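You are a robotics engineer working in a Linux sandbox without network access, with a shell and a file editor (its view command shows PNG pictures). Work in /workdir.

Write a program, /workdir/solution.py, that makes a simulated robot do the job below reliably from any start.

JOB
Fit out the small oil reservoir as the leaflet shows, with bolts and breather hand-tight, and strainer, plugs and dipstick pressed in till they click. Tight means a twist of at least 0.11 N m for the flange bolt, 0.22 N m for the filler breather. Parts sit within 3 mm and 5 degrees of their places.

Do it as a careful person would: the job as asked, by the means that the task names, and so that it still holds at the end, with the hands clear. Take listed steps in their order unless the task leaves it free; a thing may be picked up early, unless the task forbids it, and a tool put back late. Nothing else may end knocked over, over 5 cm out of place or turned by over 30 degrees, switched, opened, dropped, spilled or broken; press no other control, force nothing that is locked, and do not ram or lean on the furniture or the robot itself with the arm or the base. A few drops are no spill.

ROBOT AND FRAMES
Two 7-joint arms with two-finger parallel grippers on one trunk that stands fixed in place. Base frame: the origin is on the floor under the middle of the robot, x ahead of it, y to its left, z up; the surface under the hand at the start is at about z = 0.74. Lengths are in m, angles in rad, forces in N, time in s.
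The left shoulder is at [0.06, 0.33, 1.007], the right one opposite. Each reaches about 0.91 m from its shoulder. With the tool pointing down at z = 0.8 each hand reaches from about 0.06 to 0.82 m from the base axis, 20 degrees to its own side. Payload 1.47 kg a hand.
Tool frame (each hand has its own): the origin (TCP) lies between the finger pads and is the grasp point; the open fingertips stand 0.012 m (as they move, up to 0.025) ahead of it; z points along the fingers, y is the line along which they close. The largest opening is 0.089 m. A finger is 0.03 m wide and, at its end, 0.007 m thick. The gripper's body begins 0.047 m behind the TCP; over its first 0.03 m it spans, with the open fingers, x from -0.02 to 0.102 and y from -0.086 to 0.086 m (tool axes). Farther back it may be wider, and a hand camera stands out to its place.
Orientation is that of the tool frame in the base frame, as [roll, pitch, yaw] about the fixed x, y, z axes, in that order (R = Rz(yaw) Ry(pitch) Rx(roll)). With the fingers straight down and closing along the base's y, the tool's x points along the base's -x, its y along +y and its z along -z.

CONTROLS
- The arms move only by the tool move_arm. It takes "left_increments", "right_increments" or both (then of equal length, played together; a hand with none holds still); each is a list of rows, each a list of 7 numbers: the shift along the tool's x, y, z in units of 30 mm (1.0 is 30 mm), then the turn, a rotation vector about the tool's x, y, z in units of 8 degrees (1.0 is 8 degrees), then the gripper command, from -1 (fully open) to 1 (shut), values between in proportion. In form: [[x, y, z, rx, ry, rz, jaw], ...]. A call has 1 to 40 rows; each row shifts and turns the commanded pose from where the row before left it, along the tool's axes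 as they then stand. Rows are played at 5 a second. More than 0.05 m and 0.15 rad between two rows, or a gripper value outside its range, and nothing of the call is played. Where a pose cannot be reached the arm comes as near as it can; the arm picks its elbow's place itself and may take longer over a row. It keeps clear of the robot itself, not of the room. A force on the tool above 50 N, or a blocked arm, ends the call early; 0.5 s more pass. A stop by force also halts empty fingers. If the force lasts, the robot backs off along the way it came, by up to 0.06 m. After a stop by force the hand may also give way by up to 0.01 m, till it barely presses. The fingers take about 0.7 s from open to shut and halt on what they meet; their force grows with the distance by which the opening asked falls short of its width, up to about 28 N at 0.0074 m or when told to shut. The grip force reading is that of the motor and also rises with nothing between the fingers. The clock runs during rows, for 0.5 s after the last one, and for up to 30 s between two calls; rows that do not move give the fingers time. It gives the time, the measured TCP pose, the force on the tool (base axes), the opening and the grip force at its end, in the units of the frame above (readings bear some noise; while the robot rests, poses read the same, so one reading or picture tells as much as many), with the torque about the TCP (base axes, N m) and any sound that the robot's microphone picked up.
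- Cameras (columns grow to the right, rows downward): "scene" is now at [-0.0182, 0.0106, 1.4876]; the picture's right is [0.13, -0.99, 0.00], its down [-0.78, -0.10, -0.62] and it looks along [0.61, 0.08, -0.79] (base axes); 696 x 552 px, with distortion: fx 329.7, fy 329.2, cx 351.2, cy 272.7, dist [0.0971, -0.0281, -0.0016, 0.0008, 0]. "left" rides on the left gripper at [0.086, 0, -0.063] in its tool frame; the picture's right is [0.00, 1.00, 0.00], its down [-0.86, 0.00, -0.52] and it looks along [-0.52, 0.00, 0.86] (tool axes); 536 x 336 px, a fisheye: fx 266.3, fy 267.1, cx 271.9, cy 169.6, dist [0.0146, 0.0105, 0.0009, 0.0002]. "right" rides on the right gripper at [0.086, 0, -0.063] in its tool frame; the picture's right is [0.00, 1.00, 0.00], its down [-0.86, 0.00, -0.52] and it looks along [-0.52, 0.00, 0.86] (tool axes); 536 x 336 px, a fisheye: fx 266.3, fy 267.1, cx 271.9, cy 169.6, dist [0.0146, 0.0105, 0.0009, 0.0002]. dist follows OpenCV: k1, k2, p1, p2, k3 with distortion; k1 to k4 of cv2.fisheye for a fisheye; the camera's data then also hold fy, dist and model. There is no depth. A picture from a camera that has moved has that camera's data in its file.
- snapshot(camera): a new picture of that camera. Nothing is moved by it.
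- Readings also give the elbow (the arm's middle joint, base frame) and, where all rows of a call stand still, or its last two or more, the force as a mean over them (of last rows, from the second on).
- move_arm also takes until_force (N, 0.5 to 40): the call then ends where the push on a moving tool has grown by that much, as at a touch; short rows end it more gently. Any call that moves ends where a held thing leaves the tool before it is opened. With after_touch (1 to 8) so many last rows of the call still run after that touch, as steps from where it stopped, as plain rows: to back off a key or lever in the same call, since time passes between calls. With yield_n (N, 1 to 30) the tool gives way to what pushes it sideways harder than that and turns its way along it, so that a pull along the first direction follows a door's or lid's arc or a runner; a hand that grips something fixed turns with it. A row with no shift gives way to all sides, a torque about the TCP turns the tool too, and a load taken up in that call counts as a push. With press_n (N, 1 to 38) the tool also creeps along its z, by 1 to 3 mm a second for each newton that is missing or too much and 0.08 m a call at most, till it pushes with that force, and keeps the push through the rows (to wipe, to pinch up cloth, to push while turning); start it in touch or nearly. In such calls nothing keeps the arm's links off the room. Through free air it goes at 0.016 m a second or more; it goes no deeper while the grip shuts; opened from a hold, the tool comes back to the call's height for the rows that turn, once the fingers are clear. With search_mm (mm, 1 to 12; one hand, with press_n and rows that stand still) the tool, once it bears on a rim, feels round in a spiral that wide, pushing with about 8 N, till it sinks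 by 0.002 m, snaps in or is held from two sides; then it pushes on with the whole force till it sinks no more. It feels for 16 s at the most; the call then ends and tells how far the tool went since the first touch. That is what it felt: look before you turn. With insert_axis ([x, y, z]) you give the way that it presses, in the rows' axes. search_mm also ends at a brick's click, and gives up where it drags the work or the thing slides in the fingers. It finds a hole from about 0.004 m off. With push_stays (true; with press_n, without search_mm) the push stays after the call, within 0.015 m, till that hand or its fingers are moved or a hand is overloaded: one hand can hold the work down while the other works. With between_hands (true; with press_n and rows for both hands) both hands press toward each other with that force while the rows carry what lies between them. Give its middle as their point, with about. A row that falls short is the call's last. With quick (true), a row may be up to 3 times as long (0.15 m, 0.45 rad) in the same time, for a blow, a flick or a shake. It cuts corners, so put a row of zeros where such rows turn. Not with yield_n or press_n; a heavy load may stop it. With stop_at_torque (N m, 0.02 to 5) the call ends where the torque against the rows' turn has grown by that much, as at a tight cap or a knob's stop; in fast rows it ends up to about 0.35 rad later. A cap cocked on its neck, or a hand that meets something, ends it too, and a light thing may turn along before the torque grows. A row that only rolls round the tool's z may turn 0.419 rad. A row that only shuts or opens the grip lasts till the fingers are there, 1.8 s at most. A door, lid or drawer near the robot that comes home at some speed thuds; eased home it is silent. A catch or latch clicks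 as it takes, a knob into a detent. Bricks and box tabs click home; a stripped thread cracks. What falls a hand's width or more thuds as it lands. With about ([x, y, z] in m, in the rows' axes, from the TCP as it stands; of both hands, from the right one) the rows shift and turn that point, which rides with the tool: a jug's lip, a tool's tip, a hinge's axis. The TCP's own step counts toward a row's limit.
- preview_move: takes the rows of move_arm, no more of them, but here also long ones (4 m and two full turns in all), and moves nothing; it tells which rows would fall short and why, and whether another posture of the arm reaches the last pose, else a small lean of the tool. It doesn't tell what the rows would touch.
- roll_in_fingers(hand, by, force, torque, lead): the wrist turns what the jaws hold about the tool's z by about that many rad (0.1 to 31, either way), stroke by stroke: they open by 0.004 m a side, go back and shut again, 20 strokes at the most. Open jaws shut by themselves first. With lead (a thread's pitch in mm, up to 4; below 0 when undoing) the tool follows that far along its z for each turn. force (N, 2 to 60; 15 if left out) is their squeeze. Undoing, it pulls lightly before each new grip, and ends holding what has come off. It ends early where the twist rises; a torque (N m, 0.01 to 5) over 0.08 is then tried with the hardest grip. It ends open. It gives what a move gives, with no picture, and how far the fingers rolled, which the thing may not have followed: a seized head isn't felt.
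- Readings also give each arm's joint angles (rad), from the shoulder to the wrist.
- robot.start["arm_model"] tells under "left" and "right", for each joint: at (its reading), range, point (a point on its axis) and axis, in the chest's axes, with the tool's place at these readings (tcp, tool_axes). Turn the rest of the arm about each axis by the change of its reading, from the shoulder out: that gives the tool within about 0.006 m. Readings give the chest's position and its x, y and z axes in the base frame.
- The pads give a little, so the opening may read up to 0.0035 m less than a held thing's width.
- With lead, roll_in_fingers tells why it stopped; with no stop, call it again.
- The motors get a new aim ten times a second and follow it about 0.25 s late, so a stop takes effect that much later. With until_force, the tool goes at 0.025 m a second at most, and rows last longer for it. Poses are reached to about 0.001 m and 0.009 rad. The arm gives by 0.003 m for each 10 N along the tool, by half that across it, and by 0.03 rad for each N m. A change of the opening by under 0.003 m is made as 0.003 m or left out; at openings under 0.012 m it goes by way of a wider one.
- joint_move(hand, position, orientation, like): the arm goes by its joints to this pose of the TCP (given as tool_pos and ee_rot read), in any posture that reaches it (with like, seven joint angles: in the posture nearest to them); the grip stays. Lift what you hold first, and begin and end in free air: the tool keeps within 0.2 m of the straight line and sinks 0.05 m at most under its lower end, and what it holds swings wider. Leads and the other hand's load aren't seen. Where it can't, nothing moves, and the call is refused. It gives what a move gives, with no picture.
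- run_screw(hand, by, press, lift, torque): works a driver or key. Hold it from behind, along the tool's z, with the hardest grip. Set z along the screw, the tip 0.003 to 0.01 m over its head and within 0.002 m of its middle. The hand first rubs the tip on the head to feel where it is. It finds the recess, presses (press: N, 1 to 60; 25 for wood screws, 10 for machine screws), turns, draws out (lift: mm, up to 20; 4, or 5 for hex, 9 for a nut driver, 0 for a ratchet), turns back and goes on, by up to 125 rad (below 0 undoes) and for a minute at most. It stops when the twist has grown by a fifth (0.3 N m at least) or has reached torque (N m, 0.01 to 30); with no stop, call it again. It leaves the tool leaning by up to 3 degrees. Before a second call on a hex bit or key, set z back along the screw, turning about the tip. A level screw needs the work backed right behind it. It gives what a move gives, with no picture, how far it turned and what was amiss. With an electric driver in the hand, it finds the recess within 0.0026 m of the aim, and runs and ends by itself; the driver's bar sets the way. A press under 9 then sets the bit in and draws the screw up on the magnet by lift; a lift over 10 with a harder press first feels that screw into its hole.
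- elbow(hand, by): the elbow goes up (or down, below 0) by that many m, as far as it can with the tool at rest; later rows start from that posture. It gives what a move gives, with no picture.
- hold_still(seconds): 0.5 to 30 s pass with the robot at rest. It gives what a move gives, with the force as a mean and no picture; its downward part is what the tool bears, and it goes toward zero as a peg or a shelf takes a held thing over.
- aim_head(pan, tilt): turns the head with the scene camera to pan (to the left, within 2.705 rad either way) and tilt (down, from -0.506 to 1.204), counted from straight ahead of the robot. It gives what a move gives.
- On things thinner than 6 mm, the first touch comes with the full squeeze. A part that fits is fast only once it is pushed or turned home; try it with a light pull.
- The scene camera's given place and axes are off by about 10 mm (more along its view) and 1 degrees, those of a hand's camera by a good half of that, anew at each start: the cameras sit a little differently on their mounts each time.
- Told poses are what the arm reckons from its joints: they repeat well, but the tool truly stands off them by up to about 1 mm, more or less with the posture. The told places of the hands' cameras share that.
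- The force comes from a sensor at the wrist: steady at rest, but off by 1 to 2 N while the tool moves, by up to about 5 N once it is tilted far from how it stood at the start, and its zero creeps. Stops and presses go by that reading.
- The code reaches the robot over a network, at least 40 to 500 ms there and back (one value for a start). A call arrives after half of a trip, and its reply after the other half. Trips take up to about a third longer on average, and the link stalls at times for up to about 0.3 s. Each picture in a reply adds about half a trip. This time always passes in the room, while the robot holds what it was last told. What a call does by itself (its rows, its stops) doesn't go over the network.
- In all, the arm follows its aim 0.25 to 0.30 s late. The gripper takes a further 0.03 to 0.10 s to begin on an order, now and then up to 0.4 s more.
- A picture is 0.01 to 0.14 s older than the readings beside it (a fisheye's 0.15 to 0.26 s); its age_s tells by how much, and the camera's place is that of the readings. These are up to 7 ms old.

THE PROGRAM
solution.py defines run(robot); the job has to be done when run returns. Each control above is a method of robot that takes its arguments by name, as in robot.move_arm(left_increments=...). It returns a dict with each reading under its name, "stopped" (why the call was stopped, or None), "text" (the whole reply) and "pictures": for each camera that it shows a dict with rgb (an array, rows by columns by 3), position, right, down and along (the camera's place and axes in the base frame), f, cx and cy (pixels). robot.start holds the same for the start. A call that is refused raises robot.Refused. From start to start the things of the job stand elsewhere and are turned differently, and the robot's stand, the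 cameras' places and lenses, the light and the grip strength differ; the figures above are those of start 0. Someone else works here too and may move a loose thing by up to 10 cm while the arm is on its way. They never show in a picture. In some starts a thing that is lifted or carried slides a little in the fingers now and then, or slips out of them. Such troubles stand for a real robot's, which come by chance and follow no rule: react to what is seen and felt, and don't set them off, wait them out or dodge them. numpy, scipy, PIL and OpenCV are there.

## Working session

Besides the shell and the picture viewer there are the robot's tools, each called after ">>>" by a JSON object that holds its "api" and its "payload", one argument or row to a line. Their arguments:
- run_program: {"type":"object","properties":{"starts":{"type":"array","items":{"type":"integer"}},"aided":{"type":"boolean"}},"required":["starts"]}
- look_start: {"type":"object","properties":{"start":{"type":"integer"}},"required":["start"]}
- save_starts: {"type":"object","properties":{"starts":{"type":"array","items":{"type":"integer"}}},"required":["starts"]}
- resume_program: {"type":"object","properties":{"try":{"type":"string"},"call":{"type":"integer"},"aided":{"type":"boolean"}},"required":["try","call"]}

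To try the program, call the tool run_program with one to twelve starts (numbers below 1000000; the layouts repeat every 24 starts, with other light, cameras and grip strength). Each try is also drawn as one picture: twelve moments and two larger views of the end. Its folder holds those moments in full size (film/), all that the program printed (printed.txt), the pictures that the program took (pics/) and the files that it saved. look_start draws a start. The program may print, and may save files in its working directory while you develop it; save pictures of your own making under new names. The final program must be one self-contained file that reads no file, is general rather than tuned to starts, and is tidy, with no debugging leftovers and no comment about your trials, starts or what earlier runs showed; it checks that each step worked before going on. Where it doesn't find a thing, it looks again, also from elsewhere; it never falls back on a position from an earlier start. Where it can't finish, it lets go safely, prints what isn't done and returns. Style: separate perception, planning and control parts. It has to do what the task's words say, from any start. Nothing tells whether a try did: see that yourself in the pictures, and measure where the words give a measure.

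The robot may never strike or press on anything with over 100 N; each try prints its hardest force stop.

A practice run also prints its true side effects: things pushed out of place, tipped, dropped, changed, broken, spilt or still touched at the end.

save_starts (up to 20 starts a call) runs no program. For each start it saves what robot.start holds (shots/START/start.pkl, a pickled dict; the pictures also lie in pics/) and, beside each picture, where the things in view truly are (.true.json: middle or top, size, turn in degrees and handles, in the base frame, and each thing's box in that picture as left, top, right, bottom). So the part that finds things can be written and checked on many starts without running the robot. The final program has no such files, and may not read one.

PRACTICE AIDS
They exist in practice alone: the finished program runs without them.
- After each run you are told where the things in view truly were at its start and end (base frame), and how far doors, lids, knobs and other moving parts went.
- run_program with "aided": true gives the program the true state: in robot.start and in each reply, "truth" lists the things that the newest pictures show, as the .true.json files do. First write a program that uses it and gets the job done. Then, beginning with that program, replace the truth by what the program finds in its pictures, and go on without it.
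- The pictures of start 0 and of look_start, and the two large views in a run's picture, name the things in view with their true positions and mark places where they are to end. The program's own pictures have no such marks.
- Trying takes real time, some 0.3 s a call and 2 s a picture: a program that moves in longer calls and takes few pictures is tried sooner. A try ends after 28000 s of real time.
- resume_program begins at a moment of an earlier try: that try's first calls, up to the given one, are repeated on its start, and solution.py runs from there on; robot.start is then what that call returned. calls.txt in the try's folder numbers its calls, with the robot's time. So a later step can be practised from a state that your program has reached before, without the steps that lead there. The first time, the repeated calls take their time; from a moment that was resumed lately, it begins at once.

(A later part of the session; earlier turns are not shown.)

```bash
cd /workdir; cat src/e_planning.py
```

```text
# ======================================================================================
# Planning
# ======================================================================================

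APPROACH = 0.09     # how far the hands are drawn back before and after a handover
DETOUR = 2.0        # the cost of standing a part on the bench and taking it again

# Where things may stand that have not been found yet, in the reservoir's axes.
UNSEEN_PARTS = Shape([block(-400, 600, -800, 800, -136, -5)], step=1)
UNSEEN_LEAFLET = Shape([block(190, 600, -800, 800, -136, 135)], step=1)


class Arm:
    """One arm's kinematics, with the elbow kept up."""
    FREE = [0, 1, 3, 4, 5, 6]
    MAX_SWING = 165 * DEG       # of the heading, from straight away from the shoulder

    def __init__(self, name, start):
        model = start["arm_model"][name]
        chest = Frame(np.array(start["chest position"]), np.array(start["chest axes"]).T)
        self.name, self.zero, self.limits = name, np.array(model["at"]), np.array(model["range"])
        self.points, self.axes = chest.out(np.array(model["point"])), unit(np.array(model["axis"]) @ chest.axes.T)
        self.tool = chest @ Frame(np.array(model["tcp"]), Rotation.from_matrix(np.array(model["tool_axes"]).T).as_matrix())
        self.shoulder, self.sense = self.points[0], np.sign(self.axes[0, 2])
        self.side = np.sign(self.shoulder[1])

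    def outward(self, points):
        return bearing(points[..., :3] - self.shoulder)

    def swing(self, poses):
        return wrap(poses[..., 3] - self.outward(poses))

    def distance(self, point):
        return np.linalg.norm((point[..., :3] - self.shoulder)[..., :2], axis=-1)

    def forward(self, angles):
        """The TCP, the tool's axes, and each joint's point and axis, for rows of joint angles."""
        turns = turn(((angles - self.zero)[..., None] * self.axes).reshape(-1, 3)).reshape(-1, 7, 3, 3)
        axes, shift = np.tile(np.eye(3), (len(angles), 1, 1)), np.zeros((len(angles), 3))
        joint_points, joint_axes = [], []
        for i in range(7):
            joint_points.append(axes @ self.points[i] + shift)
            joint_axes.append(axes @ self.axes[i])
            axes = axes @ turns[:, i]
            shift = joint_points[-1] - axes @ self.points[i]
        return axes @ self.tool.at + shift, axes @ self.tool.axes, np.stack(joint_points, 1), np.stack(joint_axes, 1)

    def solve(self, poses):
        """Joint angles for these poses, and the strain of each (infinite where out of reach)."""
        wanted = tool_axes(poses)
        angles = np.tile([0, 0.3, 0, 1.8, 0, 1.1, 0], (len(poses), 1))
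        angles[:, 0], angles[:, 6] = self.sense * self.outward(poses), -self.sense * self.swing(poses)
        low, high = self.limits.T + [[0.08], [-0.08]]
        low[3], low[5] = 0.62, 0.2      # short of the stretched arm and the stretched wrist
        todo = np.arange(len(poses))
        for _ in range(18):
            at, axes, joint_points, joint_axes = self.forward(angles[todo])
            error = np.c_[poses[todo, :3] - at, 0.15 * np.cross(axes, wanted[todo], axis=1).sum(2)]
            off = np.linalg.norm(error, axis=1) > 0.5 * MM
            slopes = np.concatenate([np.cross(joint_axes, at[:, None] - joint_points), 0.3 * joint_axes], 2)
            slopes, todo = slopes[off][:, self.FREE], todo[off]
            if not len(todo):
                break
            step = np.linalg.solve(slopes @ slopes.transpose(0, 2, 1) + 1e-4 * np.eye(6), slopes @ error[off, :, None])[..., 0]
            angles[todo[:, None], self.FREE] += step * 0.5 / np.maximum(np.abs(step).max(1, keepdims=True), 0.5)
            angles = np.clip(angles, low, high)
        strain = (2 * np.maximum(1.0 - angles[:, 3], 0) + np.maximum(angles[:, 3] - 2.7, 0)
                  + 2 * np.maximum(0.45 - angles[:, 5], 0) + np.maximum(np.abs(angles[:, 6]) - 2.3, 0))
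        strain[todo] = np.inf
        strain[np.abs(self.swing(poses)) > self.MAX_SWING] = np.inf
        return angles, strain

    def forearm(self, angles):
        """Points on the underside of the wrist and forearm."""
        joints = self.forward(angles)[2]
        middles = joints[:, 5, None] + np.linspace(0, 1, 6)[:, None] * (joints[:, 3] - joints[:, 5])[:, None]
        ball = np.vstack([ring(60, -15, count=8), ring(35, -50, count=6), [[0, 0, -0.06]]])
        return (middles[:, :, None] + ball).reshape(len(angles), -1, 3)


class Terrain:
    """How high things stand over each spot, padded by each of MARGINS (sideways, upward, over the bench)."""
    CELL, CORNER, CELLS = 2.5 * MM, np.array([-0.05, -0.95]), (520, 760)
    TIGHT, SNUG, EASY, WIDE = range(4)
    MARGINS = np.array([(0, 0.8, 0), (5, 2, 1.5), (10, 4, 3), (17.5, 20, 25)]) * MM

    def __init__(self, bench, obstacles):
        self.bench = bench
        tops = np.zeros(self.CELLS, np.float32)
        pieces = [frame.out(solid.corners) for shape, frame in obstacles for solid in shape.solids]
        for corners in sorted(pieces, key=lambda corners: corners[:, 2].max()):
            cells = np.round((corners[:, :2] - self.CORNER) / self.CELL).astype(np.int32)
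            cv2.fillConvexPoly(tops, cv2.convexHull(cells[:, ::-1].copy()), float(corners[:, 2].max()))
        self.layers = []
        for sideways, upward, over_bench in self.MARGINS:
            disc = cv2.getStructuringElement(cv2.MORPH_ELLIPSE, (2 * round(sideways / self.CELL) + 1,) * 2)
            self.layers.append(np.maximum(cv2.dilate(tops, disc) + upward, bench + over_bench))

    def height(self, points, layer):
        i, j = (np.clip((points[..., k] - self.CORNER[k]) / self.CELL + 0.5, 0, self.CELLS[k] - 1).astype(np.int32)
                for k in (0, 1))
        return self.layers[layer][i, j]

    def room(self, points, layer):
        """The least height of each set of points over the terrain; below 0 they run into it."""
        return (points[..., 2] - self.height(points, layer)).min(-1)

    def rise_needed(self, poses, cloud):
        """How far each pose has to be raised for this cloud (tool axes) to travel freely."""
        return np.maximum(-self.room(clouds_at(poses, cloud), self.WIDE), 0)


def clouds_at(poses, cloud):
    return (cloud.astype(np.float32) @ tool_axes(poses).astype(np.float32).transpose(0, 2, 1)
            + poses[:, None, :3].astype(np.float32))


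def plan_route(arm, terrain, start, goal, cloud):
    """The poses of a way from over `start` to over `goal` that clears the terrain.

    The start's heading is counted on from the bearing of the arm, so that it tells the way round.
    """
    def with_swing(pose, swing):
        return np.r_[pose[:3], swing, pose[4]]

    def drawn_in(pose, distance):
        nearer = pose.copy()
        nearer[:2] = (arm.shoulder + level(arm.outward(pose)) * min(distance, arm.distance(pose)))[:2]
        return nearer

    first, last = with_swing(start, start[3] - arm.outward(start)), with_swing(goal, arm.swing(goal))
    middle = (first + last) / 2
    level_middle = middle * [1, 1, 1, 1, 0]
    best = None
    for stops in ([], [drawn_in(middle, 0.55)], [drawn_in(level_middle, 0.5)],
                  [drawn_in(first, arm.distance(first) - 0.12), drawn_in(last, arm.distance(last) - 0.12)]):
        corners = [first, *stops, last]
        poses = np.vstack([np.linspace(a, b, 2 + int(np.linalg.norm((b - a) * [1, 1, 1, 0.13, 0.3]) / 0.012))[:-1]
                           for a, b in zip(corners, corners[1:])] + [last])
        poses[:, 3] += arm.outward(poses)
        poses[:, 2] = upper_hull(ndimage.maximum_filter1d(poses[:, 2] + terrain.rise_needed(poses, cloud), 3))
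        misses = np.isinf(arm.solve(poses[::2])[1]).sum()
        if best is None or misses < best[0]:
            best = misses, poses
        if not misses:
            break
    return best[1]


def upper_hull(values):
    """The lowest arch that lies over all these values."""
    knots = [0]
    while knots[-1] < len(values) - 1:
        rest = np.arange(knots[-1] + 1, len(values))
        knots.append(rest[np.argmax((values[rest] - values[knots[-1]]) / (rest - knots[-1]))])
    return np.interp(np.arange(len(values)), knots, values[knots])


def plan_view(arm, terrain, now, target, distance, slant, earlier=(), sightlines=None):
    """A pose from which the hand's camera shows the target, from another side than `earlier` eyes."""
    swing, lean, scale, aside = grid(span(-160, 160, 20) * DEG, span(-15, 45, 15) * DEG,
                                     [1, 1.3, 1.7], np.array([0, -14, 14]) * DEG).T
    dip = CAMERA_DIP + aside
    local = CAMERA_AT + distance * scale[:, None] * np.c_[-np.sin(dip), 0 * dip, np.cos(dip)]
    poses = poses_holding(local, target, arm.outward(target) + swing, lean)
    eyes = poses[:, :3] + tool_axes(poses) @ CAMERA_AT
    towards = unit(eyes - target)
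    cost = (1.5 * np.abs(np.arccos(towards[:, 2]) - slant) + 1.5 * (scale - 1) + np.abs(aside) + 0.4 * np.abs(lean)
            + 0.1 * np.abs(arm.swing(poses) - arm.swing(now)) + 0.5 * np.linalg.norm(poses[:, :3] - now[:3], axis=1))
    for eye in earlier:
        cost += 3 * np.maximum(45 * DEG - np.arccos(np.clip(towards @ unit(eye - target), -1, 1)), 0)
    rays = target + span(0.02, 0.2, 0.01)[:, None] * towards[:, None]
    cost += 4 * ((sightlines or terrain).room(rays, Terrain.SNUG) < 0)
    angles, strain = arm.solve(poses)
    for i in np.argsort(cost + strain):
        if np.isinf(strain[i]):
            break
        if (not terrain.rise_needed(poses[[i]], hand_cloud(89))[0]
                and terrain.room(arm.forearm(angles[[i]]), Terrain.WIDE)[0] > 0):
            return poses[i]
    return None
```

```bash
cd /workdir; cat src/f_grasping.py
```

```text
def terrain_of(scene, *leaving_out, wary=False):
    """The known things as terrain. A wary one also allows for anything that has not been found."""
    obstacles = scene.solids(*leaving_out)
    if wary:
        obstacles.append((UNSEEN_PARTS, scene.tank))
    if not scene.all(LEAFLET)[0].known:
        obstacles.append((UNSEEN_LEAFLET, scene.tank))
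    return Terrain(scene.z, obstacles)


@dataclass
class Grasp:
    """How a hand holds a part."""
    kind: Kind
    grip: Grip
    held: Frame         # the part in tool axes

    @property
    def lean(self):
        """The lean of the hand at which the part stands upright."""
        return np.arctan2(self.held.axis[0], -self.held.axis[2])

    @property
    def spin(self):
        """The upright part's turn from the hand's heading."""
        return bearing(tool_axes([0, 0, 0, 0, self.lean]) @ self.held.axes[:, 0])

    @property
    def load(self):
        corners = self.kind.shape.corners[::3] if self.kind.radius < 0.05 else skin(self.kind.shape.solids, 0.01)
        return self.held.out(corners)

    def cloud(self, slack):
        """The hand, both shut on the part and opened by `slack`."""
        return np.vstack([hand_cloud(round((self.grip.width + slack) / MM)),
                          skin(fingers(round(self.grip.width / MM)).solids[:2], 7.5 * MM)])

    def poses(self, point, headings):
        """The tool poses that hold the part upright at this point."""
        return poses_holding(self.held.at, point, np.atleast_1d(headings), self.lean)


@lru_cache(maxsize=None)
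def placements(kind, grip, degrees):
    """Rows of x, z (tool axes) and cost: where on the pads the grip's middle may lie, for this lean of the part."""
    tip, axis = fingertip(grip.width), np.array([np.sin(degrees * DEG), -np.cos(degrees * DEG)])
    spots = grid(span(-0.018, 0.018, 3 * MM), tip - span(-0.003, 0.021, 1.5 * MM))

    def inside_pad(along, across):
        points = spots[:, None] + along[:, None] * axis + across[:, None] * [-axis[1], axis[0]]
        return np.minimum(15 * MM - np.abs(points[..., 0]), tip - points[..., 1])

    along = span(-grip.length / 2, grip.length / 2, 0.25 * MM)
    contact = (inside_pad(along, 0 * along) > 1 * MM).mean(1) * grip.length
    usable = contact > min(0.45 * grip.length, 7 * MM) + (0.008 if grip.length > 0.03 else 0)
    for solid in kind.shape.solids if not grip.middle[0] else ():
        low, high = solid.bottom[0, 2] - grip.middle[2], solid.top[0, 2] - grip.middle[2]
        proud = np.linalg.norm(solid.corners[:, :2], axis=1).max() ** 2 - (grip.width / 2) ** 2
        if proud > 1e-6 and not low < 0 < high:
            along, across = grid(span(low, high, 2 * MM), span(-1, 1, 0.25) * np.sqrt(proud)).T
            usable &= inside_pad(along, across).max(1) < -1.5 * MM
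    ends = (np.array([-1, 1]) * kind.half_height - grip.middle[2]) * axis[1]
    usable &= spots[:, 1] + ends.min() - kind.radius * abs(axis[0]) * bool(kind.low_grips) > -0.040
    costs = 1.5 * (1 - contact / grip.length) + 25 * np.abs(spots[:, 0]) + 5 * (tip - spots[:, 1])
    rows = np.c_[spots, costs][usable]
    return np.array([row for x in np.unique(rows[:, 0]) for same in [rows[rows[:, 0] == x]]
                     for row in same[:same[:, 2].argmin() + 1][-4:]]).reshape(-1, 3)


def rate(arm, terrain, poses, cloud, rise=0.05, well=0):
    """The cost of coming down by `rise` to each pose; infinite if it is out of reach or runs into something."""
    costs = np.full(len(poses), np.inf)
    points = clouds_at(raised(poses, well), cloud)
    fits = np.flatnonzero(terrain.room(points, Terrain.TIGHT) >= 0)
    if len(fits):
        angles, strain = arm.solve(np.vstack([poses[fits], raised(poses[fits], rise)]))
        costs[fits] = (strain.reshape(2, -1).max(0) + 0.03 * np.abs(arm.swing(poses[fits]))
                       + 1.2 * (terrain.room(points[fits], Terrain.SNUG) < 0)
                       + 0.3 * (terrain.room(points[fits], Terrain.EASY) < 0))
        costs[fits[terrain.room(arm.forearm(angles[:len(fits)]), Terrain.EASY) < 0]] = np.inf
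    return costs


def cheapest_first(costs, rest_of, batch=150):
    """Yield (cost, index) by rising cost; `rest_of` gives for some indices the part of it that is slow to work out."""
    order, waiting = np.argsort(costs), []
    for first in range(0, len(order), batch):
        some = order[first:first + batch]
        waiting = sorted([*waiting, *zip(costs[some] + rest_of(some), some)])
        bound = costs[order[first + batch]] if first + batch < len(order) else np.inf
        while waiting and waiting[0][0] < bound:
            yield waiting.pop(0)


@dataclass
class Move:
    """A pose of one arm at which it takes or leaves a part."""
    arm: Arm
    pose: np.ndarray
    grasp: Grasp
    cost: float
    slack: float = 10 * MM      # by how much the jaws stand wider than the part


HEADINGS = np.arange(24) * 15 * DEG
LEANS = [0, 5, -5, 10, -10, 15, -15, 20, -20, 25, -25, 30, -30, 37, 45, 52, 60]     # degrees


def picks(arm, terrain, thing, grips, max_lean=np.pi):
    """Yield the ways of taking the thing where it rests, the cheapest first."""
    frame, options = thing.frame, []
    for index, grip in enumerate(grips):
        if np.sin(frame.tilt) > 0.1:
            attitudes = [(bearing(frame.axis), frame.tilt), (bearing(frame.axis) + np.pi, -frame.tilt)]
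        else:
            attitudes = [(heading, frame.tilt) for heading in (frame.yaw - np.array(grip.spins) if grip.spins else HEADINGS)]
        for (heading, tilt), lean in ((attitude, lean) for attitude in attitudes for lean in LEANS):
            if abs(lean) * DEG <= max_lean:
                options += [(x, 0, z, heading, lean * DEG, cost + abs(lean) * DEG + 0.4 * (slack < 0.02), slack, index)
                            for x, z, cost in placements(thing.kind, grip, round(lean + tilt / DEG))
                            for slack in (0.02, 0.009)]
    if not options:
        return
    options = np.array(options)
    middles = frame.out(np.array([grip.middle for grip in grips]))
    poses = poses_holding(options[:, :3], middles[options[:, 7].astype(int)], options[:, 3], options[:, 4])
    rise = 0.1 if thing.kind is DIPSTICK else 0.05

    def rest_of(some):
        costs = np.zeros(len(some))
        for slack in np.unique(options[some, 6]):
            same = options[some, 6] == slack
            costs[same] = rate(arm, terrain, poses[some[same]], Grasp(thing.kind, grips[0], frame).cloud(slack), rise)
        return costs

    for cost, i in cheapest_first(options[:, 5], rest_of):
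        grasp = Grasp(thing.kind, grips[int(options[i, 7])], tool_frame(poses[i]).inverse() @ frame)
        yield Move(arm, poses[i], grasp, cost, options[i, 6])


def free_grasps(kind, max_lean):
    """Every way of holding a part by its fitting grip, with its cost, the cheapest first."""
    grip, grasps = kind.grips[0], []
    for lean in (lean for lean in LEANS if abs(lean) * DEG <= max_lean):
        axes = tool_axes([0, 0, 0, 0, lean * DEG]).T
        grasps += [(cost + abs(lean) * DEG, Grasp(kind, grip, Frame(np.array([x, 0, z]) - axes @ grip.middle, axes)))
                   for x, z, cost in placements(kind, grip, lean)]
    return sorted(grasps, key=lambda pair: pair[0])


def rate_seat(arm, terrain, tank, seat, grasp, headings):
    """The poses that hold the part home on its seat with these headings, and their costs."""
    poses = grasp.poses(tank.out(seat.home), headings)
    return poses, rate(arm, terrain, poses, grasp.cloud(0.011), seat.clear + 0.012, seat.well)


def plan_put(arm, terrain, tank, seat, grasp):
    """The best way of putting the held part on its seat, if there is one."""
    if abs(grasp.lean) > seat.max_lean + 3 * DEG:
        return None
    headings = tank.yaw - grasp.spin + np.array([0, np.pi]) if seat.keyed else HEADINGS
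    poses, costs = rate_seat(arm, terrain, tank, seat, grasp, headings)
    best = costs.argmin()
    return Move(arm, poses[best], grasp, costs[best] + abs(grasp.lean)) if np.isfinite(costs[best]) else None


def best_put(arm, terrain, tank, seat):
    """The best way of putting a part on its seat, with the grasp left free."""
    best = None
    for cost, grasp in free_grasps(seat.kind, seat.max_lean):
        if best and cost > best.cost - 0.3:
            break
        put = plan_put(arm, terrain, tank, replace(seat, keyed=False), grasp)
        if put and (best is None or cost + put.cost < best.cost):
            best = replace(put, cost=cost + put.cost)
    return best


def free_spots(scene, terrain, kind, arms):
    """Seats on the bare bench for standing a part up, handy for these arms, the best first."""
    cells = np.argwhere(np.ones(Terrain.CELLS)[::8, ::8]) * 8
    points = np.c_[Terrain.CORNER + cells * Terrain.CELL, np.full(len(cells), scene.z + kind.half_height)]
    room = ndimage.distance_transform_edt(terrain.layers[Terrain.TIGHT] < scene.z + 3 * MM)[tuple(cells.T)] * Terrain.CELL
    inset = np.array([cv2.pointPolygonTest(np.float32(scene.outline[:, :2]), point[:2], True) for point in points])
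    costs = sum(np.abs(arm.distance(points) - 0.45) for arm in arms) - 6 * np.minimum(room - kind.radius, 0.07)
    usable = np.flatnonzero((room > kind.radius + 0.025) & (inset > kind.radius + 0.05))
    return [Seat(kind, scene.tank.into(points[i]), 0, 0.01, 65 * DEG) for i in usable[np.argsort(costs[usable])][:24:3]]


def plan_set_down(arm, scene, terrain, grasp):
    """A pose at which the held part, standing or lying, meets a free spot of the bench."""
    lean = grasp.lean if abs(grasp.lean) < 65 * DEG else wrap(grasp.lean, np.pi / 2)
    cloud, best = np.vstack([grasp.cloud(0.011), grasp.load]), (np.inf, None)
    for spot in free_spots(scene, terrain, grasp.kind, [arm]):
        poses = poses_holding(grasp.held.at, scene.tank.out(spot.home), HEADINGS, lean)
        poses = raised(poses, scene.z - clouds_at(poses, cloud)[..., 2].min(1))
        costs = rate(arm, terrain, poses, cloud, well=4 * MM)
        if costs.min() < best[0] - 0.3:
            best = costs.min(), poses[costs.argmin()]
    return best[1]


@dataclass
class Handover:
    """The poses at which one hand passes a part to the other."""
    giving: np.ndarray
    taking: np.ndarray
    grasp: Grasp        # of the taking hand
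    cost: float


def taking_pose(part, grasp, heading):
    """The tool pose with this heading that has this grasp on the part."""
    tilt = np.arctan2(part.axis @ level(heading), part.axis[2])
    return poses_holding(grasp.held.at, part.at, [heading], [wrap(grasp.lean - tilt)])[0]


def backed(poses, distance):
    """The poses drawn back along the fingers."""
    return poses - np.concatenate([tool_axes(poses)[..., 2] * distance, np.zeros(np.shape(poses)[:-1] + (2,))], -1)


def plan_handover(giver, taker, terrain, given, taken):
    """Where the giver, holding the part with `given`, can offer it for the taker to get the grasp `taken`."""
    offer, best = grid(span(0.34, 0.5, 0.08), [-0.1, 0, 0.1], terrain.bench + np.array([0.1, 0.16, 0.22, 0.28]),
                       np.array([-110, -90, -70, 70, 90, 110]) * DEG, span(-90, 90, 15) * DEG), None
    for about in (0, np.pi):
        nominal = taking_pose(tool_frame(np.zeros(5)) @ given.held, taken, about)
        mine, theirs = clouds_at(np.zeros((1, 5)), given.cloud(0.02))[0], clouds_at(nominal[None], taken.cloud(0.02))[0]
        if min(KDTree(mine[a]).query(theirs[b])[0].min() - gap for a, b, gap in (
                (slice(None), slice(None), 2.5 * MM), (slice(None), taken.cloud(0.02)[:, 2] < -0.03, 0.015),
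                (given.cloud(0.02)[:, 2] < -0.03, slice(None), 0.015))) < 0:
            continue
        giving = poses_holding(given.held.at, offer[:, :3], offer[:, 3], offer[:, 4])
        leans = wrap(nominal[4] + np.cos(about) * offer[:, 4])
        taking = poses_holding(taken.held.at, offer[:, :3], offer[:, 3] + about, leans)
        apart = (backed(giving, 0.2) - backed(taking, 0.2))[:, 1] * giver.side
        over = offer[:, 2] - terrain.height(offer[:, :3], Terrain.WIDE)
        costs = (0.3 * (offer[:, 4] ** 2 + leans ** 2) + 3 * (offer[:, 2] - terrain.bench) + np.abs(offer[:, 1])
                 + 1.0 * (offer[:, 2] - over > terrain.bench + 0.08))
        usable = np.flatnonzero((apart > 0.2) & (np.abs(leans) < 100 * DEG))

        def rest_of(some):
            total = 0
            for arm, poses, grasp in ((giver, giving[usable[some]], given), (taker, taking[usable[some]], taken)):
                for at in (poses, backed(poses, APPROACH)):
                    blocked = terrain.rise_needed(at, np.vstack([grasp.cloud(0.02), grasp.load])) > 0
                    total = total + np.where(blocked, np.inf, rate(arm, terrain, at, np.zeros((1, 3)), 0.03) / 2)
            return total

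        for cost, i in islice(cheapest_first(costs[usable], rest_of, 60), 1):
            if best is None or cost < best.cost:
                best = Handover(giving[usable[i]], taking[usable[i]], taken, cost)
    return best


@dataclass
class Plan:
    """One trip of a part: to its seat, or to a spot on the bench from where it can get there."""
    pick: Move
    handover: Handover
    put: Move
    seat: Seat

    @property
    def cost(self):
        return self.pick.cost + self.put.cost + (self.handover.cost if self.handover else 0)


def plan_carry(arms, terrain, tank, thing, seat):
    """The cheapest way of taking an upright part to the seat in one hand."""
    best, puts = None, {}
    for arm in arms:
        for pick in picks(arm, terrain, thing, thing.kind.grips, seat.max_lean):
            if best and pick.cost > best.cost - 0.3:
                break
            grasp = pick.grasp
            key = (arm, *np.round([*grasp.held.at / MM, grasp.lean / DEG, seat.keyed * grasp.spin / DEG]))
            if key not in puts:
                puts[key] = plan_put(arm, terrain, tank, seat, grasp)
                if puts[key] and (best is None or pick.cost + puts[key].cost < best.cost):
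                    best = Plan(pick, None, puts[key], seat)
    return best


def plan_turn_over(giver, terrain, thing, put, seat):
    """The cheapest way of handing a part that is not upright to the arm of `put`."""
    for pick in islice(picks(giver, terrain, thing, thing.kind.low_grips), 40):
        handover = plan_handover(giver, put.arm, terrain, pick.grasp, put.grasp)
        if handover:
            return Plan(pick, handover, put, seat)
    return None


def pairings(arms, scene, seats):
    """Loose parts, each with one of these seats and the arm that is handiest for both; the best first."""
    things = [thing for thing in scene.things if thing.known and not thing.seat and thing.kind in [s.kind for s in seats]]

    def effort(arm, thing, seat):
        reaches = np.array([arm.distance(thing.frame.at), arm.distance(scene.tank.out(seat.home))])
        return (reaches / 0.7) ** 6 @ [1, thing.frame.tilt < 6 * DEG] + 1000 * (thing.kind is not seat.kind)

    efforts = np.array([effort(arm, thing, seat) for thing in things for seat in seats for arm in arms])
    efforts = efforts.reshape(len(things), len(seats), len(arms))
    pairs = [(things[i].setbacks, efforts[i, j].min(), i, j) for i, j in zip(*linear_sum_assignment(efforts.min(2)))]
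    return [(things[i], seats[j], arms[efforts[i, j].argmin()]) for *_, i, j in sorted(pairs) if things[i].kind is seats[j].kind]


def plan_trip(arms, scene, thing, seat):
    """The next trip that brings the part nearer to its seat, if there is one."""
    terrain = terrain_of(scene, thing)
    puts = sorted(filter(None, (best_put(arm, terrain, scene.tank, seat) for arm in arms)), key=lambda put: put.cost)
    if not puts:
        return None

    def trips_to(target, ends):
        if thing.frame.tilt < 6 * DEG:
            return [plan_carry([put.arm for put in ends], terrain, scene.tank, thing, target)]
        return [plan_turn_over(giver, terrain, thing, put, target) for put in ends for giver in arms if giver is not put.arm]

    best = min(filter(None, trips_to(seat, puts)), key=lambda plan: plan.cost, default=None)
    to_beat = best.pick.cost + best.put.cost - puts[0].cost - DETOUR if best else np.inf
    for arm in arms if to_beat > 0 else ():
        for spot in free_spots(scene, terrain, thing.kind, [arm, puts[0].arm]):
            put = best_put(arm, terrain, scene.tank, spot)
            plan = put and min(filter(None, trips_to(spot, [put])), key=lambda plan: plan.cost, default=None)
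            if plan and plan.pick.cost + plan.put.cost < to_beat:
                best, to_beat = plan, plan.pick.cost + plan.put.cost
            if put:
                break
    return best


@dataclass
class Strokes:
    """How an arm screws a part in: with this grasp, from the highest heading down to the lowest, again and again."""
    arm: Arm
    grasp: Grasp
    highest: float
    lowest: float
    cost: float


def plan_strokes(arm, terrain, tank, seat):
    """The grasp and the range of headings with which this arm best screws the part in, if it can."""
    headings, best = arm.outward(tank.out(seat.home)) + span(-150, 150, 15) * DEG, None
    for cost, grasp in free_grasps(seat.kind, seat.max_lean):
        if best and cost > best.cost - 0.3:
            break
        costs = rate_seat(arm, terrain, tank, replace(seat, clear=0.02), grasp, headings)[1]
        for first, last in ((a, b) for a in range(len(costs)) for b in range(a + 6, len(costs))):
            total = cost + abs(grasp.lean) + costs[first:last + 1].max() + 6 / (last - first)
            if np.isfinite(total) and (best is None or total < best.cost):
                best = Strokes(arm, grasp, headings[last], headings[first], total)
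    return best


def plan_tap(arm, terrain, points):
    """The best way of bringing the shut fingertips down on one of these points, if there is one."""
    index, headings, leans = grid(np.arange(len(points)), HEADINGS, np.array([0, 12, 24]) * DEG).T
    local = np.c_[-15 * MM * (leans > 0), 0 * leans, np.full(len(leans), fingertip(0))]
    poses = poses_holding(local, points[index.astype(int)], headings, leans)
    costs = rate(arm, terrain, poses, hand_cloud(0), well=8 * MM) + 3 * leans
    return Move(arm, poses[costs.argmin()], None, costs.min()) if np.isfinite(costs.min()) else None
```

```bash
cd /workdir; cat src/g_control.py
```

```text
# ======================================================================================
# Control
# ======================================================================================

class Hand:
    """One arm with its gripper, wrist sensor and camera."""

    def __init__(self, link, name):
        self.link, self.name, self.arm = link, name, Arm(name, link.reading)
        self.jaw = -1.0
        self.mount = np.zeros(6)        # the camera's mounting error
        self.bench_tint = (0, 0)        # the bench's colour to this camera
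        self.tank = None                # where this hand finds the reservoir
        self.thing = self.grasp = None  # what it holds, and how
        self.home = np.r_[self.arm.shoulder[:2] + [0.2, 0.22 * self.arm.side], 1.1, self.arm.side * 48 * DEG, 0]

    def read(self, key):
        return np.array(self.link.reading[f"{self.name}_{key}"])

    @property
    def tool(self):
        return Frame(self.read("tool_pos"), Rotation.from_euler("xyz", self.read("ee_rot")).as_matrix())

    @property
    def gap(self):
        return float(self.read("finger_gap"))

    @property
    def pose(self):
        """The tool's pose, its heading counted the way round that the wrist has really turned."""
        pose = pose_of(self.tool)
        swing, wrist = self.arm.swing(pose), -self.arm.sense * self.read("joint angles")[6]
        if abs(swing) > 100 * DEG and abs(wrist) > 1:
            swing = wrist + wrap(swing - wrist)
        pose[3] = self.arm.outward(pose) + swing
        return pose

    @property
    def cloud(self):
        hand = hand_cloud(round(self.gap / MM))
        return np.vstack([hand, self.grasp.load]) if self.thing else hand

    def play(self, rows, **options):
        """Play rows of shifts (m) and turns (rad) in tool axes."""
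        rows = [[*(row[:3] / 0.03).tolist(), *(row[3:] / (8 * DEG)).tolist(), self.jaw] for row in np.array(rows, float)]
        for first in range(0, len(rows), 40):
            reply = self.link.call("move_arm", **{f"{self.name}_increments": rows[first:first + 40]}, **options)
            if reply["stopped"]:
                break
        if self.thing and self.gap < 1.5 * MM:
            raise Trouble(f"the {self.let_go().kind.name} has slipped out of the fingers")
        return reply

    def follow(self, poses, step=0.045, swing=0.14, **options):
        """Go through these poses, starting and ending gently, by at most `step` and `swing` a row."""
        poses = np.vstack([self.pose, poses])
        poses[:, 3] = np.unwrap(poses[:, 3])
        change = np.diff(poses, axis=0)
        effort = np.r_[0, np.cumsum(1e-9 + np.maximum(np.linalg.norm(change[:, :3], axis=1) / step,
                                                      np.linalg.norm(change[:, 3:], axis=1) / swing))]
        pace = np.ones(int(np.ceil(effort[-1] + 0.5)))
        if len(pace) > 2:
            pace = np.r_[0.35, 0.75, pace[2:], 0.75, 0.35]
        marks = np.cumsum(pace) * effort[-1] / pace.sum()
        frames = [self.tool, *map(tool_frame, np.array([np.interp(marks, effort, column) for column in poses.T]).T)]
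        steps = [a.inverse() @ b for a, b in zip(frames, frames[1:])]
        return self.play([*(np.r_[s.at, rotvec_of(s.axes)] for s in steps), np.zeros(6)], **options)

    def miss(self, pose):
        """How far the fingers are from where this pose puts them."""
        probes = np.array([[0, 0, 0.02], [0.03, 0, 0.02]])
        return np.linalg.norm(self.tool.out(probes) - tool_frame(pose).out(probes), axis=1).max()

    def glide(self, poses, **options):
        """Follow the poses through free air, and make sure of arriving."""
        poses = np.atleast_2d(poses)
        if self.thing:
            options = {"step": 0.03, "swing": 0.12, **options}
        reply = self.follow(poses, **options)
        if reply["stopped"] or self.miss(poses[-1]) > 8 * MM:
            raise Trouble(f"the {self.name} arm did not get there: {reply['stopped'] or 'it fell short'}")

    def settle(self, pose):
        for _ in range(3):
            if self.miss(pose) < 0.8 * MM:
                break
            self.glide(pose)

    def travel(self, goal, terrain):
        """Rise, cross over the terrain and come down at the goal."""
        route = plan_route(self.arm, terrain, self.pose, goal, self.cloud)
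        if route[0, 2] > self.pose[2] + 2 * MM:
            self.glide(route[0])
        self.glide(route)
        if route[-1, 2] > goal[2] + 1 * MM:
            self.glide(goal)

    def let_go(self):
        """Take the held thing to be left where it is now, and return it."""
        thing, self.thing = self.thing, None
        thing.frame = self.tool @ self.grasp.held
        return thing

    def open(self, gap):
        self.jaw = float(np.clip(1 - 2 * gap / OPENING, -1, 1))
        return self.play([np.zeros(6)])

    def shut(self):
        self.jaw = 1.0
        return self.play([np.zeros(6)])

    def grip(self, grip):
        """Shut the jaws. Tells whether what they hold is as wide as this grip."""
        self.shut()
        return grip.width - 4 * MM < self.gap < grip.width * (1.16 if len(grip.spins) > 2 else 1) + 1.5 * MM

    def touch(self, pose, force=3):
        """Go slowly toward this pose until something bears. Tells whether it did."""
        return bool(self.follow([pose], step=3 * MM, until_force=force)["stopped"])

    def push_down(self, force, rows, **options):
        down = (self.tool.axes.T @ -UP).tolist()
        self.play([np.zeros(6)] * rows, press_n=force, insert_axis=down, **options)

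    def ease_off(self):
        self.push_down(2, 8, yield_n=1)

    def feel_in(self):
        """Feel round for the hole that the held part has missed."""
        self.push_down(8, 3, search_mm=4)
        self.ease_off()

    def press_home(self):
        """Push down harder and harder, giving way sideways, until something clicks."""
        for force in (15, 22, 28, 33, 38):
            if not self.link.clicked:
                self.push_down(force, 8, yield_n=1)
        self.ease_off()

    def swivel(self, point, angle, lead=0, pace=0.14, **options):
        """Turn about the plumb line through this point, rising by `lead` for each turn."""
        count, tool = int(abs(angle) / pace) + 1, self.tool
        step = Frame(point + UP * lead * angle / count / (2 * np.pi), about_z(angle / count)) @ Frame(-point)
        step = tool.inverse() @ step @ tool
        return self.play([np.r_[step.at, rotvec_of(step.axes)]] * count + [np.zeros(6)], **options)

    def twist(self, point):
        """The torque on the tool about the plumb line through this point."""
        return (self.read("torque") + np.cross(self.tool.at - point, self.read("wrist_force")))[2]

    def unwind(self, pose):
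        """Go by the joints to this pose in free air, with the elbow up and the wrist unwound."""
        orientation = Rotation.from_matrix(tool_axes(pose)).as_euler("xyz")
        self.link.call("joint_move", hand=self.name, position=pose[:3].tolist(), orientation=orientation.tolist(),
                       like=self.arm.solve(pose[None])[0][0].tolist())

    def look(self):
        picture = self.link.call("snapshot", camera=self.name)["pictures"][self.name]
        return View(picture, self.tool, self.gap, self.mount, self.bench_tint)


class Link:
    """The robot, with its latest readings."""

    def __init__(self, robot):
        self.robot, self.reading = robot, robot.start
        self.clicked = False        # whether a click has been heard since this was last cleared

    def call(self, control, **arguments):
        try:
            reply = getattr(self.robot, control)(**arguments)
        except self.robot.Refused as refusal:
            raise Trouble(f"{control} was refused: {refusal}") from refusal
        self.clicked |= any(word in str(reply.get("heard")) for word in ("snap", "click"))
        if "clock" in reply:
            self.reading = reply
        return reply
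```

```bash
cd /workdir; cat src/h_job.py
```

```text
# ======================================================================================
# The job
# ======================================================================================

BENCH = 0.74
# Spots to look at, from the reservoir's middle, to see all of the bench.
SURVEY = np.array([(-0.17, 0.1), (-0.12, 0.4), (0.08, 0.35), (0.17, 0.1),
                   (-0.17, -0.1), (-0.12, -0.4), (0.15, -0.38), (0.18, -0.15)])


class Fitter:
    """Does the leaflet's steps: looks, plans one trip of a part, makes it, checks it, and so on."""

    def __init__(self, robot):
        self.link = Link(robot)
        self.hands = [Hand(self.link, name) for name in ("left", "right")]
        self.arms = [hand.arm for hand in self.hands]
        self.scene = None
        self.searches = 0

    # ---- Hands

    def park(self, hand):
        if hand.miss(hand.home) > 0.01:
            hand.travel(hand.home, terrain_of(self.scene, wary=True))
            with suppress(Trouble):
                hand.unwind(hand.home)

    def use(self, arm):
        """The hand of this arm, with its elbow up and the other hand out of its way."""
        for hand in self.hands:
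            if hand.arm is not arm or abs(hand.read("joint angles")[2]) > 1.2:
                self.park(hand)
        return self.hands[self.arms.index(arm)]

    def nearest_hand(self, point):
        return self.use(min(self.arms, key=lambda arm: arm.distance(point)))

    def release(self, hand):
        """Open the jaws a little and lift them off. Returns what they held."""
        thing = hand.thing and hand.let_go()
        hand.open(hand.gap + 0.011)
        hand.glide(raised(hand.pose, 0.05) if abs(hand.pose[4]) < 1 else backed(hand.pose, 0.05), step=0.02)
        return thing

    def recover(self):
        """Put down whatever is held and bring both hands to their parking places."""
        for hand in sorted(self.hands, key=lambda hand: bool(hand.thing)):
            if hand.thing:
                with suppress(Trouble):
                    self.set_down(hand)
            if hand.miss(hand.home) > 0.01:
                try:
                    self.release(hand)
                    self.park(hand)
                except Trouble:
                    with suppress(Trouble):
                        hand.follow([raised(hand.pose, 0.1)], step=0.02)
                        hand.unwind(hand.home)

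    # ---- Looking

    def look_at(self, hand, point, count, distance, slant, terrain, sightlines=None):
        """Views of this point from different sides."""
        views = []
        for _ in range(count):
            pose = plan_view(hand.arm, terrain, hand.pose, point, distance, slant,
                             [view.camera.at for view in views], sightlines)
            if pose is not None:
                hand.travel(pose, terrain)
                views.append(hand.look())
        return views

    def get_bearings(self):
        for hand in self.hands:
            hand.unwind(hand.home)
        for pan, tilt in ((0, 0.85), (0.25, 0.75), (-0.25, 0.95)):
            self.link.call("aim_head", pan=pan, tilt=tilt)
            rough, match = find_tank(View(self.link.call("snapshot", camera="scene")["pictures"]["scene"]), BENCH)
            if match > 0.5:
                break
        else:
            raise Trouble("the reservoir is not in sight")
        self.scene = Scene(rough)
        for hand in self.hands:
            self.calibrate(self.use(hand.arm), rough)
        self.search(self.scene.things)

    def calibrate(self, hand, rough):
        """Find how the hand's camera sits, and where the reservoir is for this hand, by sight and by touch."""
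        terrain, views, eyes, hand.tank = terrain_of(self.scene, wary=True), [], [], rough
        while len(views) < 4:
            pose = plan_view(hand.arm, terrain, hand.pose, hand.tank.at, 0.19, 25 * DEG, eyes[-3:])
            if pose is None or len(eyes) > 9:
                raise Trouble(f"the {hand.name} camera does not show the reservoir clearly")
            hand.travel(pose, terrain)
            view = hand.look()
            eyes.append(view.camera.at)
            view.tank, share = tank_in_view(view, hand.tank, 0.01 if views else 0.04)
            if share > 0.55:
                views.append(view)
                hand.mount, hand.tank = calibrate(views, rough, 2 * MM)
        self.scene.tank = hand.tank
        tap = plan_tap(hand.arm, terrain_of(self.scene, wary=True), hand.tank.out(grid([-0.03, 0.03], [-0.05, 0.05], [0])))
        over = tap and self.tap(hand, tap.pose, 0.012, terrain)
        if over is not None:
            hand.mount, hand.tank = calibrate(views, hand.tank.moved(UP * over), 0.4 * MM)
        for view in views:
            view.mount(hand.mount)
        self.scene.tank, hand.bench_tint = hand.tank, bench_tint(views, hand.tank)

    def tap(self, hand, pose, margin, terrain):
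        """How far over this pose the shut fingertips meet something; None if they meet nothing."""
        hand.shut()
        hand.travel(raised(pose, margin), terrain)
        hand.settle(raised(pose, margin))
        over = hand.pose[2] - pose[2] if hand.touch(raised(pose, -0.008)) else None
        hand.glide(raised(hand.pose, 0.04))
        return over

    def search(self, wanted):
        """Look for the things whose places are not known: round their last places, then all over the bench."""
        scene = self.scene

        def lost():
            return [thing for thing in scene.things if not thing.known]

        for thing in [thing for thing in lost() if thing.frame is not None]:
            if not thing.known:
                point = np.r_[thing.frame.at[:2], scene.z + 0.01]
                scene.find(self.survey(point, 3, 20 * DEG), lost())
        for _ in range(3):
            if all(thing.known for thing in wanted):
                break
            shift = level(2.4 * self.searches) * 0.05 * bool(self.searches)
            slant, self.searches = (8 + 12 * (self.searches % 3)) * DEG, self.searches + 1
            spots = scene.tank.out(np.c_[SURVEY, np.full(len(SURVEY), 0.01 - BENCH_BELOW_FLANGE)] + shift)
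            views = [view for spot, side in zip(spots, np.sign(SURVEY[:, 1]))
                     for view in self.survey(spot, 1, slant, self.arms[int(side < 0)])]
            scene.find(views, lost())

    def survey(self, point, count, slant, arm=None):
        hand = self.use(arm) if arm else self.nearest_hand(point)
        hand.open(OPENING)
        return self.look_at(hand, point, count, 0.31, slant, terrain_of(self.scene, wary=True),
                            Terrain(self.scene.z, [(TANK, self.scene.tank)]))

    def inspect(self, hand, thing):
        """Measure a loose part from close by, and make sure that its neighbours are where they were."""
        scene, kind = self.scene, thing.kind
        hand.open(OPENING)
        views = self.look_at(hand, thing.frame.out(kind.anchor), 2, 0.2 if kind.radius > 0.05 else 0.16, 35 * DEG,
                             terrain_of(scene), terrain_of(scene, thing))
        moved = scene.notice_changes(views, thing)
        if not views or not scene.measure(thing, views):
            raise Trouble(f"the {kind.name} is not where it was")
        if moved:
            self.search([])
        return views

    # ---- Bringing a part

    def pick(self, hand, thing, move, views):
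        scene, kind, grasp = self.scene, thing.kind, move.grasp
        hand.open(OPENING)
        hand.travel(raised(move.pose, 0.05), terrain_of(scene))
        view = hand.look()
        thing.frame = refine(kind, [view, *views], thing.frame, scene.solids(thing))
        if sighting(kind, [view], thing.frame, scene.solids(thing)).score < Scene.GONE or scene.notice_changes([view], thing):
            raise Trouble(f"something has moved round the {kind.name}")
        pose = np.r_[move.pose[:3] + thing.frame.at - tool_frame(move.pose).out(grasp.held.at), move.pose[3:]]
        hand.open(grasp.grip.width + move.slack)
        if hand.touch(pose, force=4):
            raise Trouble(f"the fingers met something on their way to the {kind.name}")
        hand.settle(pose)
        held = hand.tool.inverse() @ thing.frame
        if not hand.grip(grasp.grip):
            raise Trouble(f"the fingers did not shut on the {kind.name} as they should")
        hand.grasp = replace(grasp, held=Frame(held.at - [0, held.out(grasp.grip.middle)[1], 0], grasp.held.axes))
        hand.thing, thing.known = thing, False

    def check_grasp(self, hand):
        """Correct the grasp by what the hand's camera shows, and return that view."""
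        view, grasp = hand.look(), hand.grasp
        held, seen = fit_in_hand(grasp.kind, view, grasp.held, self.scene.solids())
        note('in hand', grasp.kind.name, (held.at - grasp.held.at) * 1e3, rotvec_of(held.axes @ grasp.held.axes.T) / DEG, seen.colour, seen.edges, truth=(grasp.kind, view.tool @ held))
        if seen.edges < CHANCE_EDGE:
            raise Trouble(f"the {grasp.kind.name} has shifted in the fingers")
        hand.grasp = replace(grasp, held=held)
        return view

    def hand_over(self, giver, taker, handover):
        terrain, taken = terrain_of(self.scene), handover.grasp
        taker.open(taken.grip.width + 0.02)
        taker.travel(backed(handover.taking, APPROACH), terrain)
        giver.travel(backed(handover.giving, APPROACH), terrain)
        giver.glide(handover.giving)
        self.check_grasp(giver)
        part = giver.tool @ giver.grasp.held
        taker.glide(backed(taking_pose(part, taken, handover.taking[3]), 0.04))
        view = taker.look()
        screens = [(fingers(round(giver.gap / MM)), giver.tool)]
        seen = fit([view], taken.kind.shape, part, np.diag([1.5 * MM] * 3 + [0.02] * 3), screens)
        note('offered', (seen.at - part.at) * 1e3, share_seen([view], taken.kind.shape, seen, screens), truth=(taken.kind, seen))
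        pose = taking_pose(seen, taken, handover.taking[3])
        if taker.touch(pose, force=4):
            raise Trouble("the fingers met something at the handover")
        taker.settle(pose)
        held = taker.tool.inverse() @ seen
        if not taker.grip(taken.grip):
            raise Trouble("the second hand did not get hold of the part")
        taker.thing, taker.grasp = giver.let_go(), replace(taken, held=Frame(held.at * [1, 0, 1], taken.held.axes))
        giver.open(giver.gap + 0.02)
        taker.glide(backed(pose, APPROACH))
        giver.glide(backed(handover.giving, APPROACH))
        self.park(giver)

    def put(self, hand, move, seat):
        """Bring the held part onto its seat, press it in if it is to click, and let go."""
        scene, tank, heading = self.scene, hand.tank, move.pose[3]
        hand.travel(raised(move.pose, seat.clear + 0.012), terrain_of(scene))
        for _ in range(3):
            view, grasp = self.check_grasp(hand), hand.grasp
            tank = scene.sight_seat(view, tank, seat, [(seat.kind.shape, view.tool @ grasp.held)])
            note('seat', (tank.out(seat.home) - hand.tank.out(seat.home)) * 1e3, tank.yaw, hand.tank.yaw)
            if seat.keyed:
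                heading += wrap(tank.yaw - grasp.spin - heading, np.pi)
            pose = grasp.poses(tank.out(seat.home), heading)[0]
            if self.insert(hand, seat, pose):
                break
            hand.glide(raised(pose, seat.clear + 0.012), step=0.01)
        else:
            raise Trouble(f"the {seat.kind.name} does not go in")
        note('put', (hand.pose - pose)[:3] * 1e3)
        thing = hand.let_go()
        thing.frame, thing.known = Frame(tank.out(seat.home), about_z(heading + grasp.spin)), True
        thing.seat, thing.turned = seat, 0
        self.release(hand)

    def insert(self, hand, seat, pose):
        """Lower the held part toward the pose that holds it home. Tells whether it went in."""
        hand.settle(raised(pose, seat.clear + 0.004))
        self.link.clicked = False
        hand.touch(raised(pose, seat.bears - 0.004))
        note('touch', (hand.pose - pose)[:3] * 1e3)
        if hand.pose[2] - pose[2] > seat.bears + 3 * MM:
            hand.feel_in()
            note('felt', (hand.pose - pose)[:3] * 1e3)
        if hand.pose[2] - pose[2] > seat.bears + 3 * MM:
            return False
        if not seat.clicks:
            return True
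        hand.press_home()
        return self.link.clicked or hand.touch(raised(hand.pose, 0.006))

    def set_down(self, hand):
        """Leave the held part on a free spot of the bench."""
        terrain = terrain_of(self.scene)
        pose = plan_set_down(hand.arm, self.scene, terrain, hand.grasp)
        if pose is None:
            raise Trouble(f"there is no room to put the {hand.thing.kind.name} down")
        hand.travel(raised(pose, 0.02), terrain)
        hand.touch(raised(pose, -0.01))
        self.release(hand).known = True

    def advance(self, seats):
        """Make one trip of a part toward one of these seats."""
        scene = self.scene
        if not all(thing.known for seat in seats for thing in scene.all(seat.kind)):
            self.search([thing for seat in seats for thing in scene.all(seat.kind)])
        choices = pairings(self.arms, scene, seats)
        if not choices:
            raise Trouble(f"no {seats[0].kind.name} is in sight")
        thing, seat, arm = choices[0]
        thing.setbacks += 1
        views = self.inspect(self.use(arm), thing)
        plan = plan_trip(self.arms, scene, thing, seat)
        if plan is None:
            raise Trouble(f"no way to take the {thing.kind.name} was found")
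        note('plan', thing.kind.name, plan.pick.arm.name, plan.pick.pose[4] / DEG, plan.pick.cost, bool(plan.handover), plan.seat is seat, plan.put.cost, truth=(thing.kind, thing.frame))
        hand = self.use(plan.pick.arm)
        self.pick(hand, thing, plan.pick, views)
        hand.glide(raised(hand.pose, 0.1 if thing.kind is DIPSTICK else 0.04), step=0.015)
        if plan.handover:
            giver, hand = hand, self.hands[self.arms.index(plan.put.arm)]
            self.hand_over(giver, hand, plan.handover)
        if plan.seat is seat:
            self.put(hand, plan.put, seat)
        else:
            self.set_down(hand)
        thing.setbacks = 0

    # ---- Making a part fast

    def finish(self, thing):
        """Screw in a part that is on its seat, if that is to be done, and check it."""
        if thing.seat.tight:
            self.screw(thing)
        thing.done = True

    def screw(self, thing):
        scene, seat = self.scene, thing.seat
        terrain = terrain_of(scene, thing)
        ways = [way for hand in self.hands if (way := plan_strokes(hand.arm, terrain, hand.tank, seat))]
        if not ways:
            raise Trouble(f"neither hand can turn the {thing.kind.name}")
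        way = min(ways, key=lambda way: way.cost + 0.3 * (self.hands[self.arms.index(way.arm)].pose[2] > 1.09))
        hand, grasp, home = self.use(way.arm), way.grasp, self.hands[self.arms.index(way.arm)].tank.out(seat.home)
        note('strokes', way.arm.name, grasp.lean / DEG, grasp.held.at * 1e3, way.highest - way.lowest)

        def stroke_start():
            heading = way.highest - (way.highest - thing.frame.yaw) % (60 * DEG)
            return raised(grasp.poses(home, heading)[0], max(seat.bears - thing.turned * THREAD_LEAD / (2 * np.pi), 0))

        hand.open(grasp.grip.width + 0.011)
        hand.travel(raised(stroke_start(), 0.03), terrain_of(scene))
        home = scene.sight_seat(hand.look(), hand.tank, seat, []).out(seat.home)
        if hand.touch(stroke_start(), force=4):
            raise Trouble(f"the fingers met something on their way to the {thing.kind.name}")
        while thing.turned < seat.thread + 4 * np.pi:
            hand.settle(stroke_start())
            tight = self.stroke(hand, thing, grasp.grip, home, stroke_start()[3] - way.lowest)
            if tight:
                self.release(hand)
                return
            hand.open(grasp.grip.width + 0.011)
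            hand.swivel(home, (stroke_start()[3] - hand.pose[3] + 0.5) % (2 * np.pi) - 0.5, pace=0.28, quick=True)
        raise Trouble(f"the {thing.kind.name} does not come tight")

    def stroke(self, hand, thing, grip, home, angle):
        """Grip the part and screw it in by this angle at most. Tells whether it came tight."""
        seat, slack = thing.seat, hand.twist(home)
        if not hand.grip(grip):
            raise Trouble(f"the fingers did not shut on the {thing.kind.name} as they should")
        end, twists = thing.turned + angle, []
        while thing.turned < end - 0.05 or twists:
            before = hand.pose[3]
            if twists:
                hand.swivel(home, -0.02)
                twists.append(hand.twist(home) - slack)
            elif hand.swivel(home, -min(end - thing.turned, 4.5), THREAD_LEAD, 0.14 if thing.turned < seat.thread - 6 else 0.07,
                             stop_at_torque=seat.tight)["stopped"]:
                twists = [0]
            thing.turned += wrap(before - hand.pose[3] - 2.3) + 2.3
            thing.frame = Frame(thing.frame.at, about_z(hand.pose[3]))
            note('stroke', thing.turned, twists[-1:] or 0, hand.gap * 1e3, hand.read('wrist_force'))
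            if twists and max(twists) > (1.5 if len(twists) < 20 else 1.15) * seat.tight:
                return True
            if len(twists) > 25 or len(twists) > 10 and max(twists) < 0.4 * seat.tight:
                twists = []
        return False

    # ---- The steps

    def unfinished(self, seats):
        return [seat for seat in seats if not any(thing.seat is seat and thing.done for thing in self.scene.things)]

    def do_step(self, seats):
        for _ in range(4 + 5 * len(seats)):
            try:
                waiting = [thing for thing in self.scene.things if thing.seat and not thing.done]
                if not waiting and self.unfinished(seats):
                    self.advance(self.unfinished(seats))
                for thing in self.scene.things:
                    if thing.seat and not thing.done:
                        self.finish(thing)
            except Trouble as trouble:
                print(f"Trying again: {trouble}.")
                self.recover()
            if not self.unfinished(seats):
                return
        raise Trouble("too many tries have failed")


def run(robot):
    fitter = Fitter(robot)
    try:
        fitter.get_bearings()
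        for seats in LEAFLET_STEPS:
            fitter.do_step(seats)
    except Trouble as trouble:
        print(f"Giving up: {trouble}.")
    if fitter.scene:
        fitter.recover()
    seats = [seat for step in LEAFLET_STEPS for seat in step]
    undone = fitter.unfinished(seats) if fitter.scene else seats
    print("Not fitted: " + ", ".join(seat.kind.name for seat in undone) + "." if undone else "All parts are fitted.")
```

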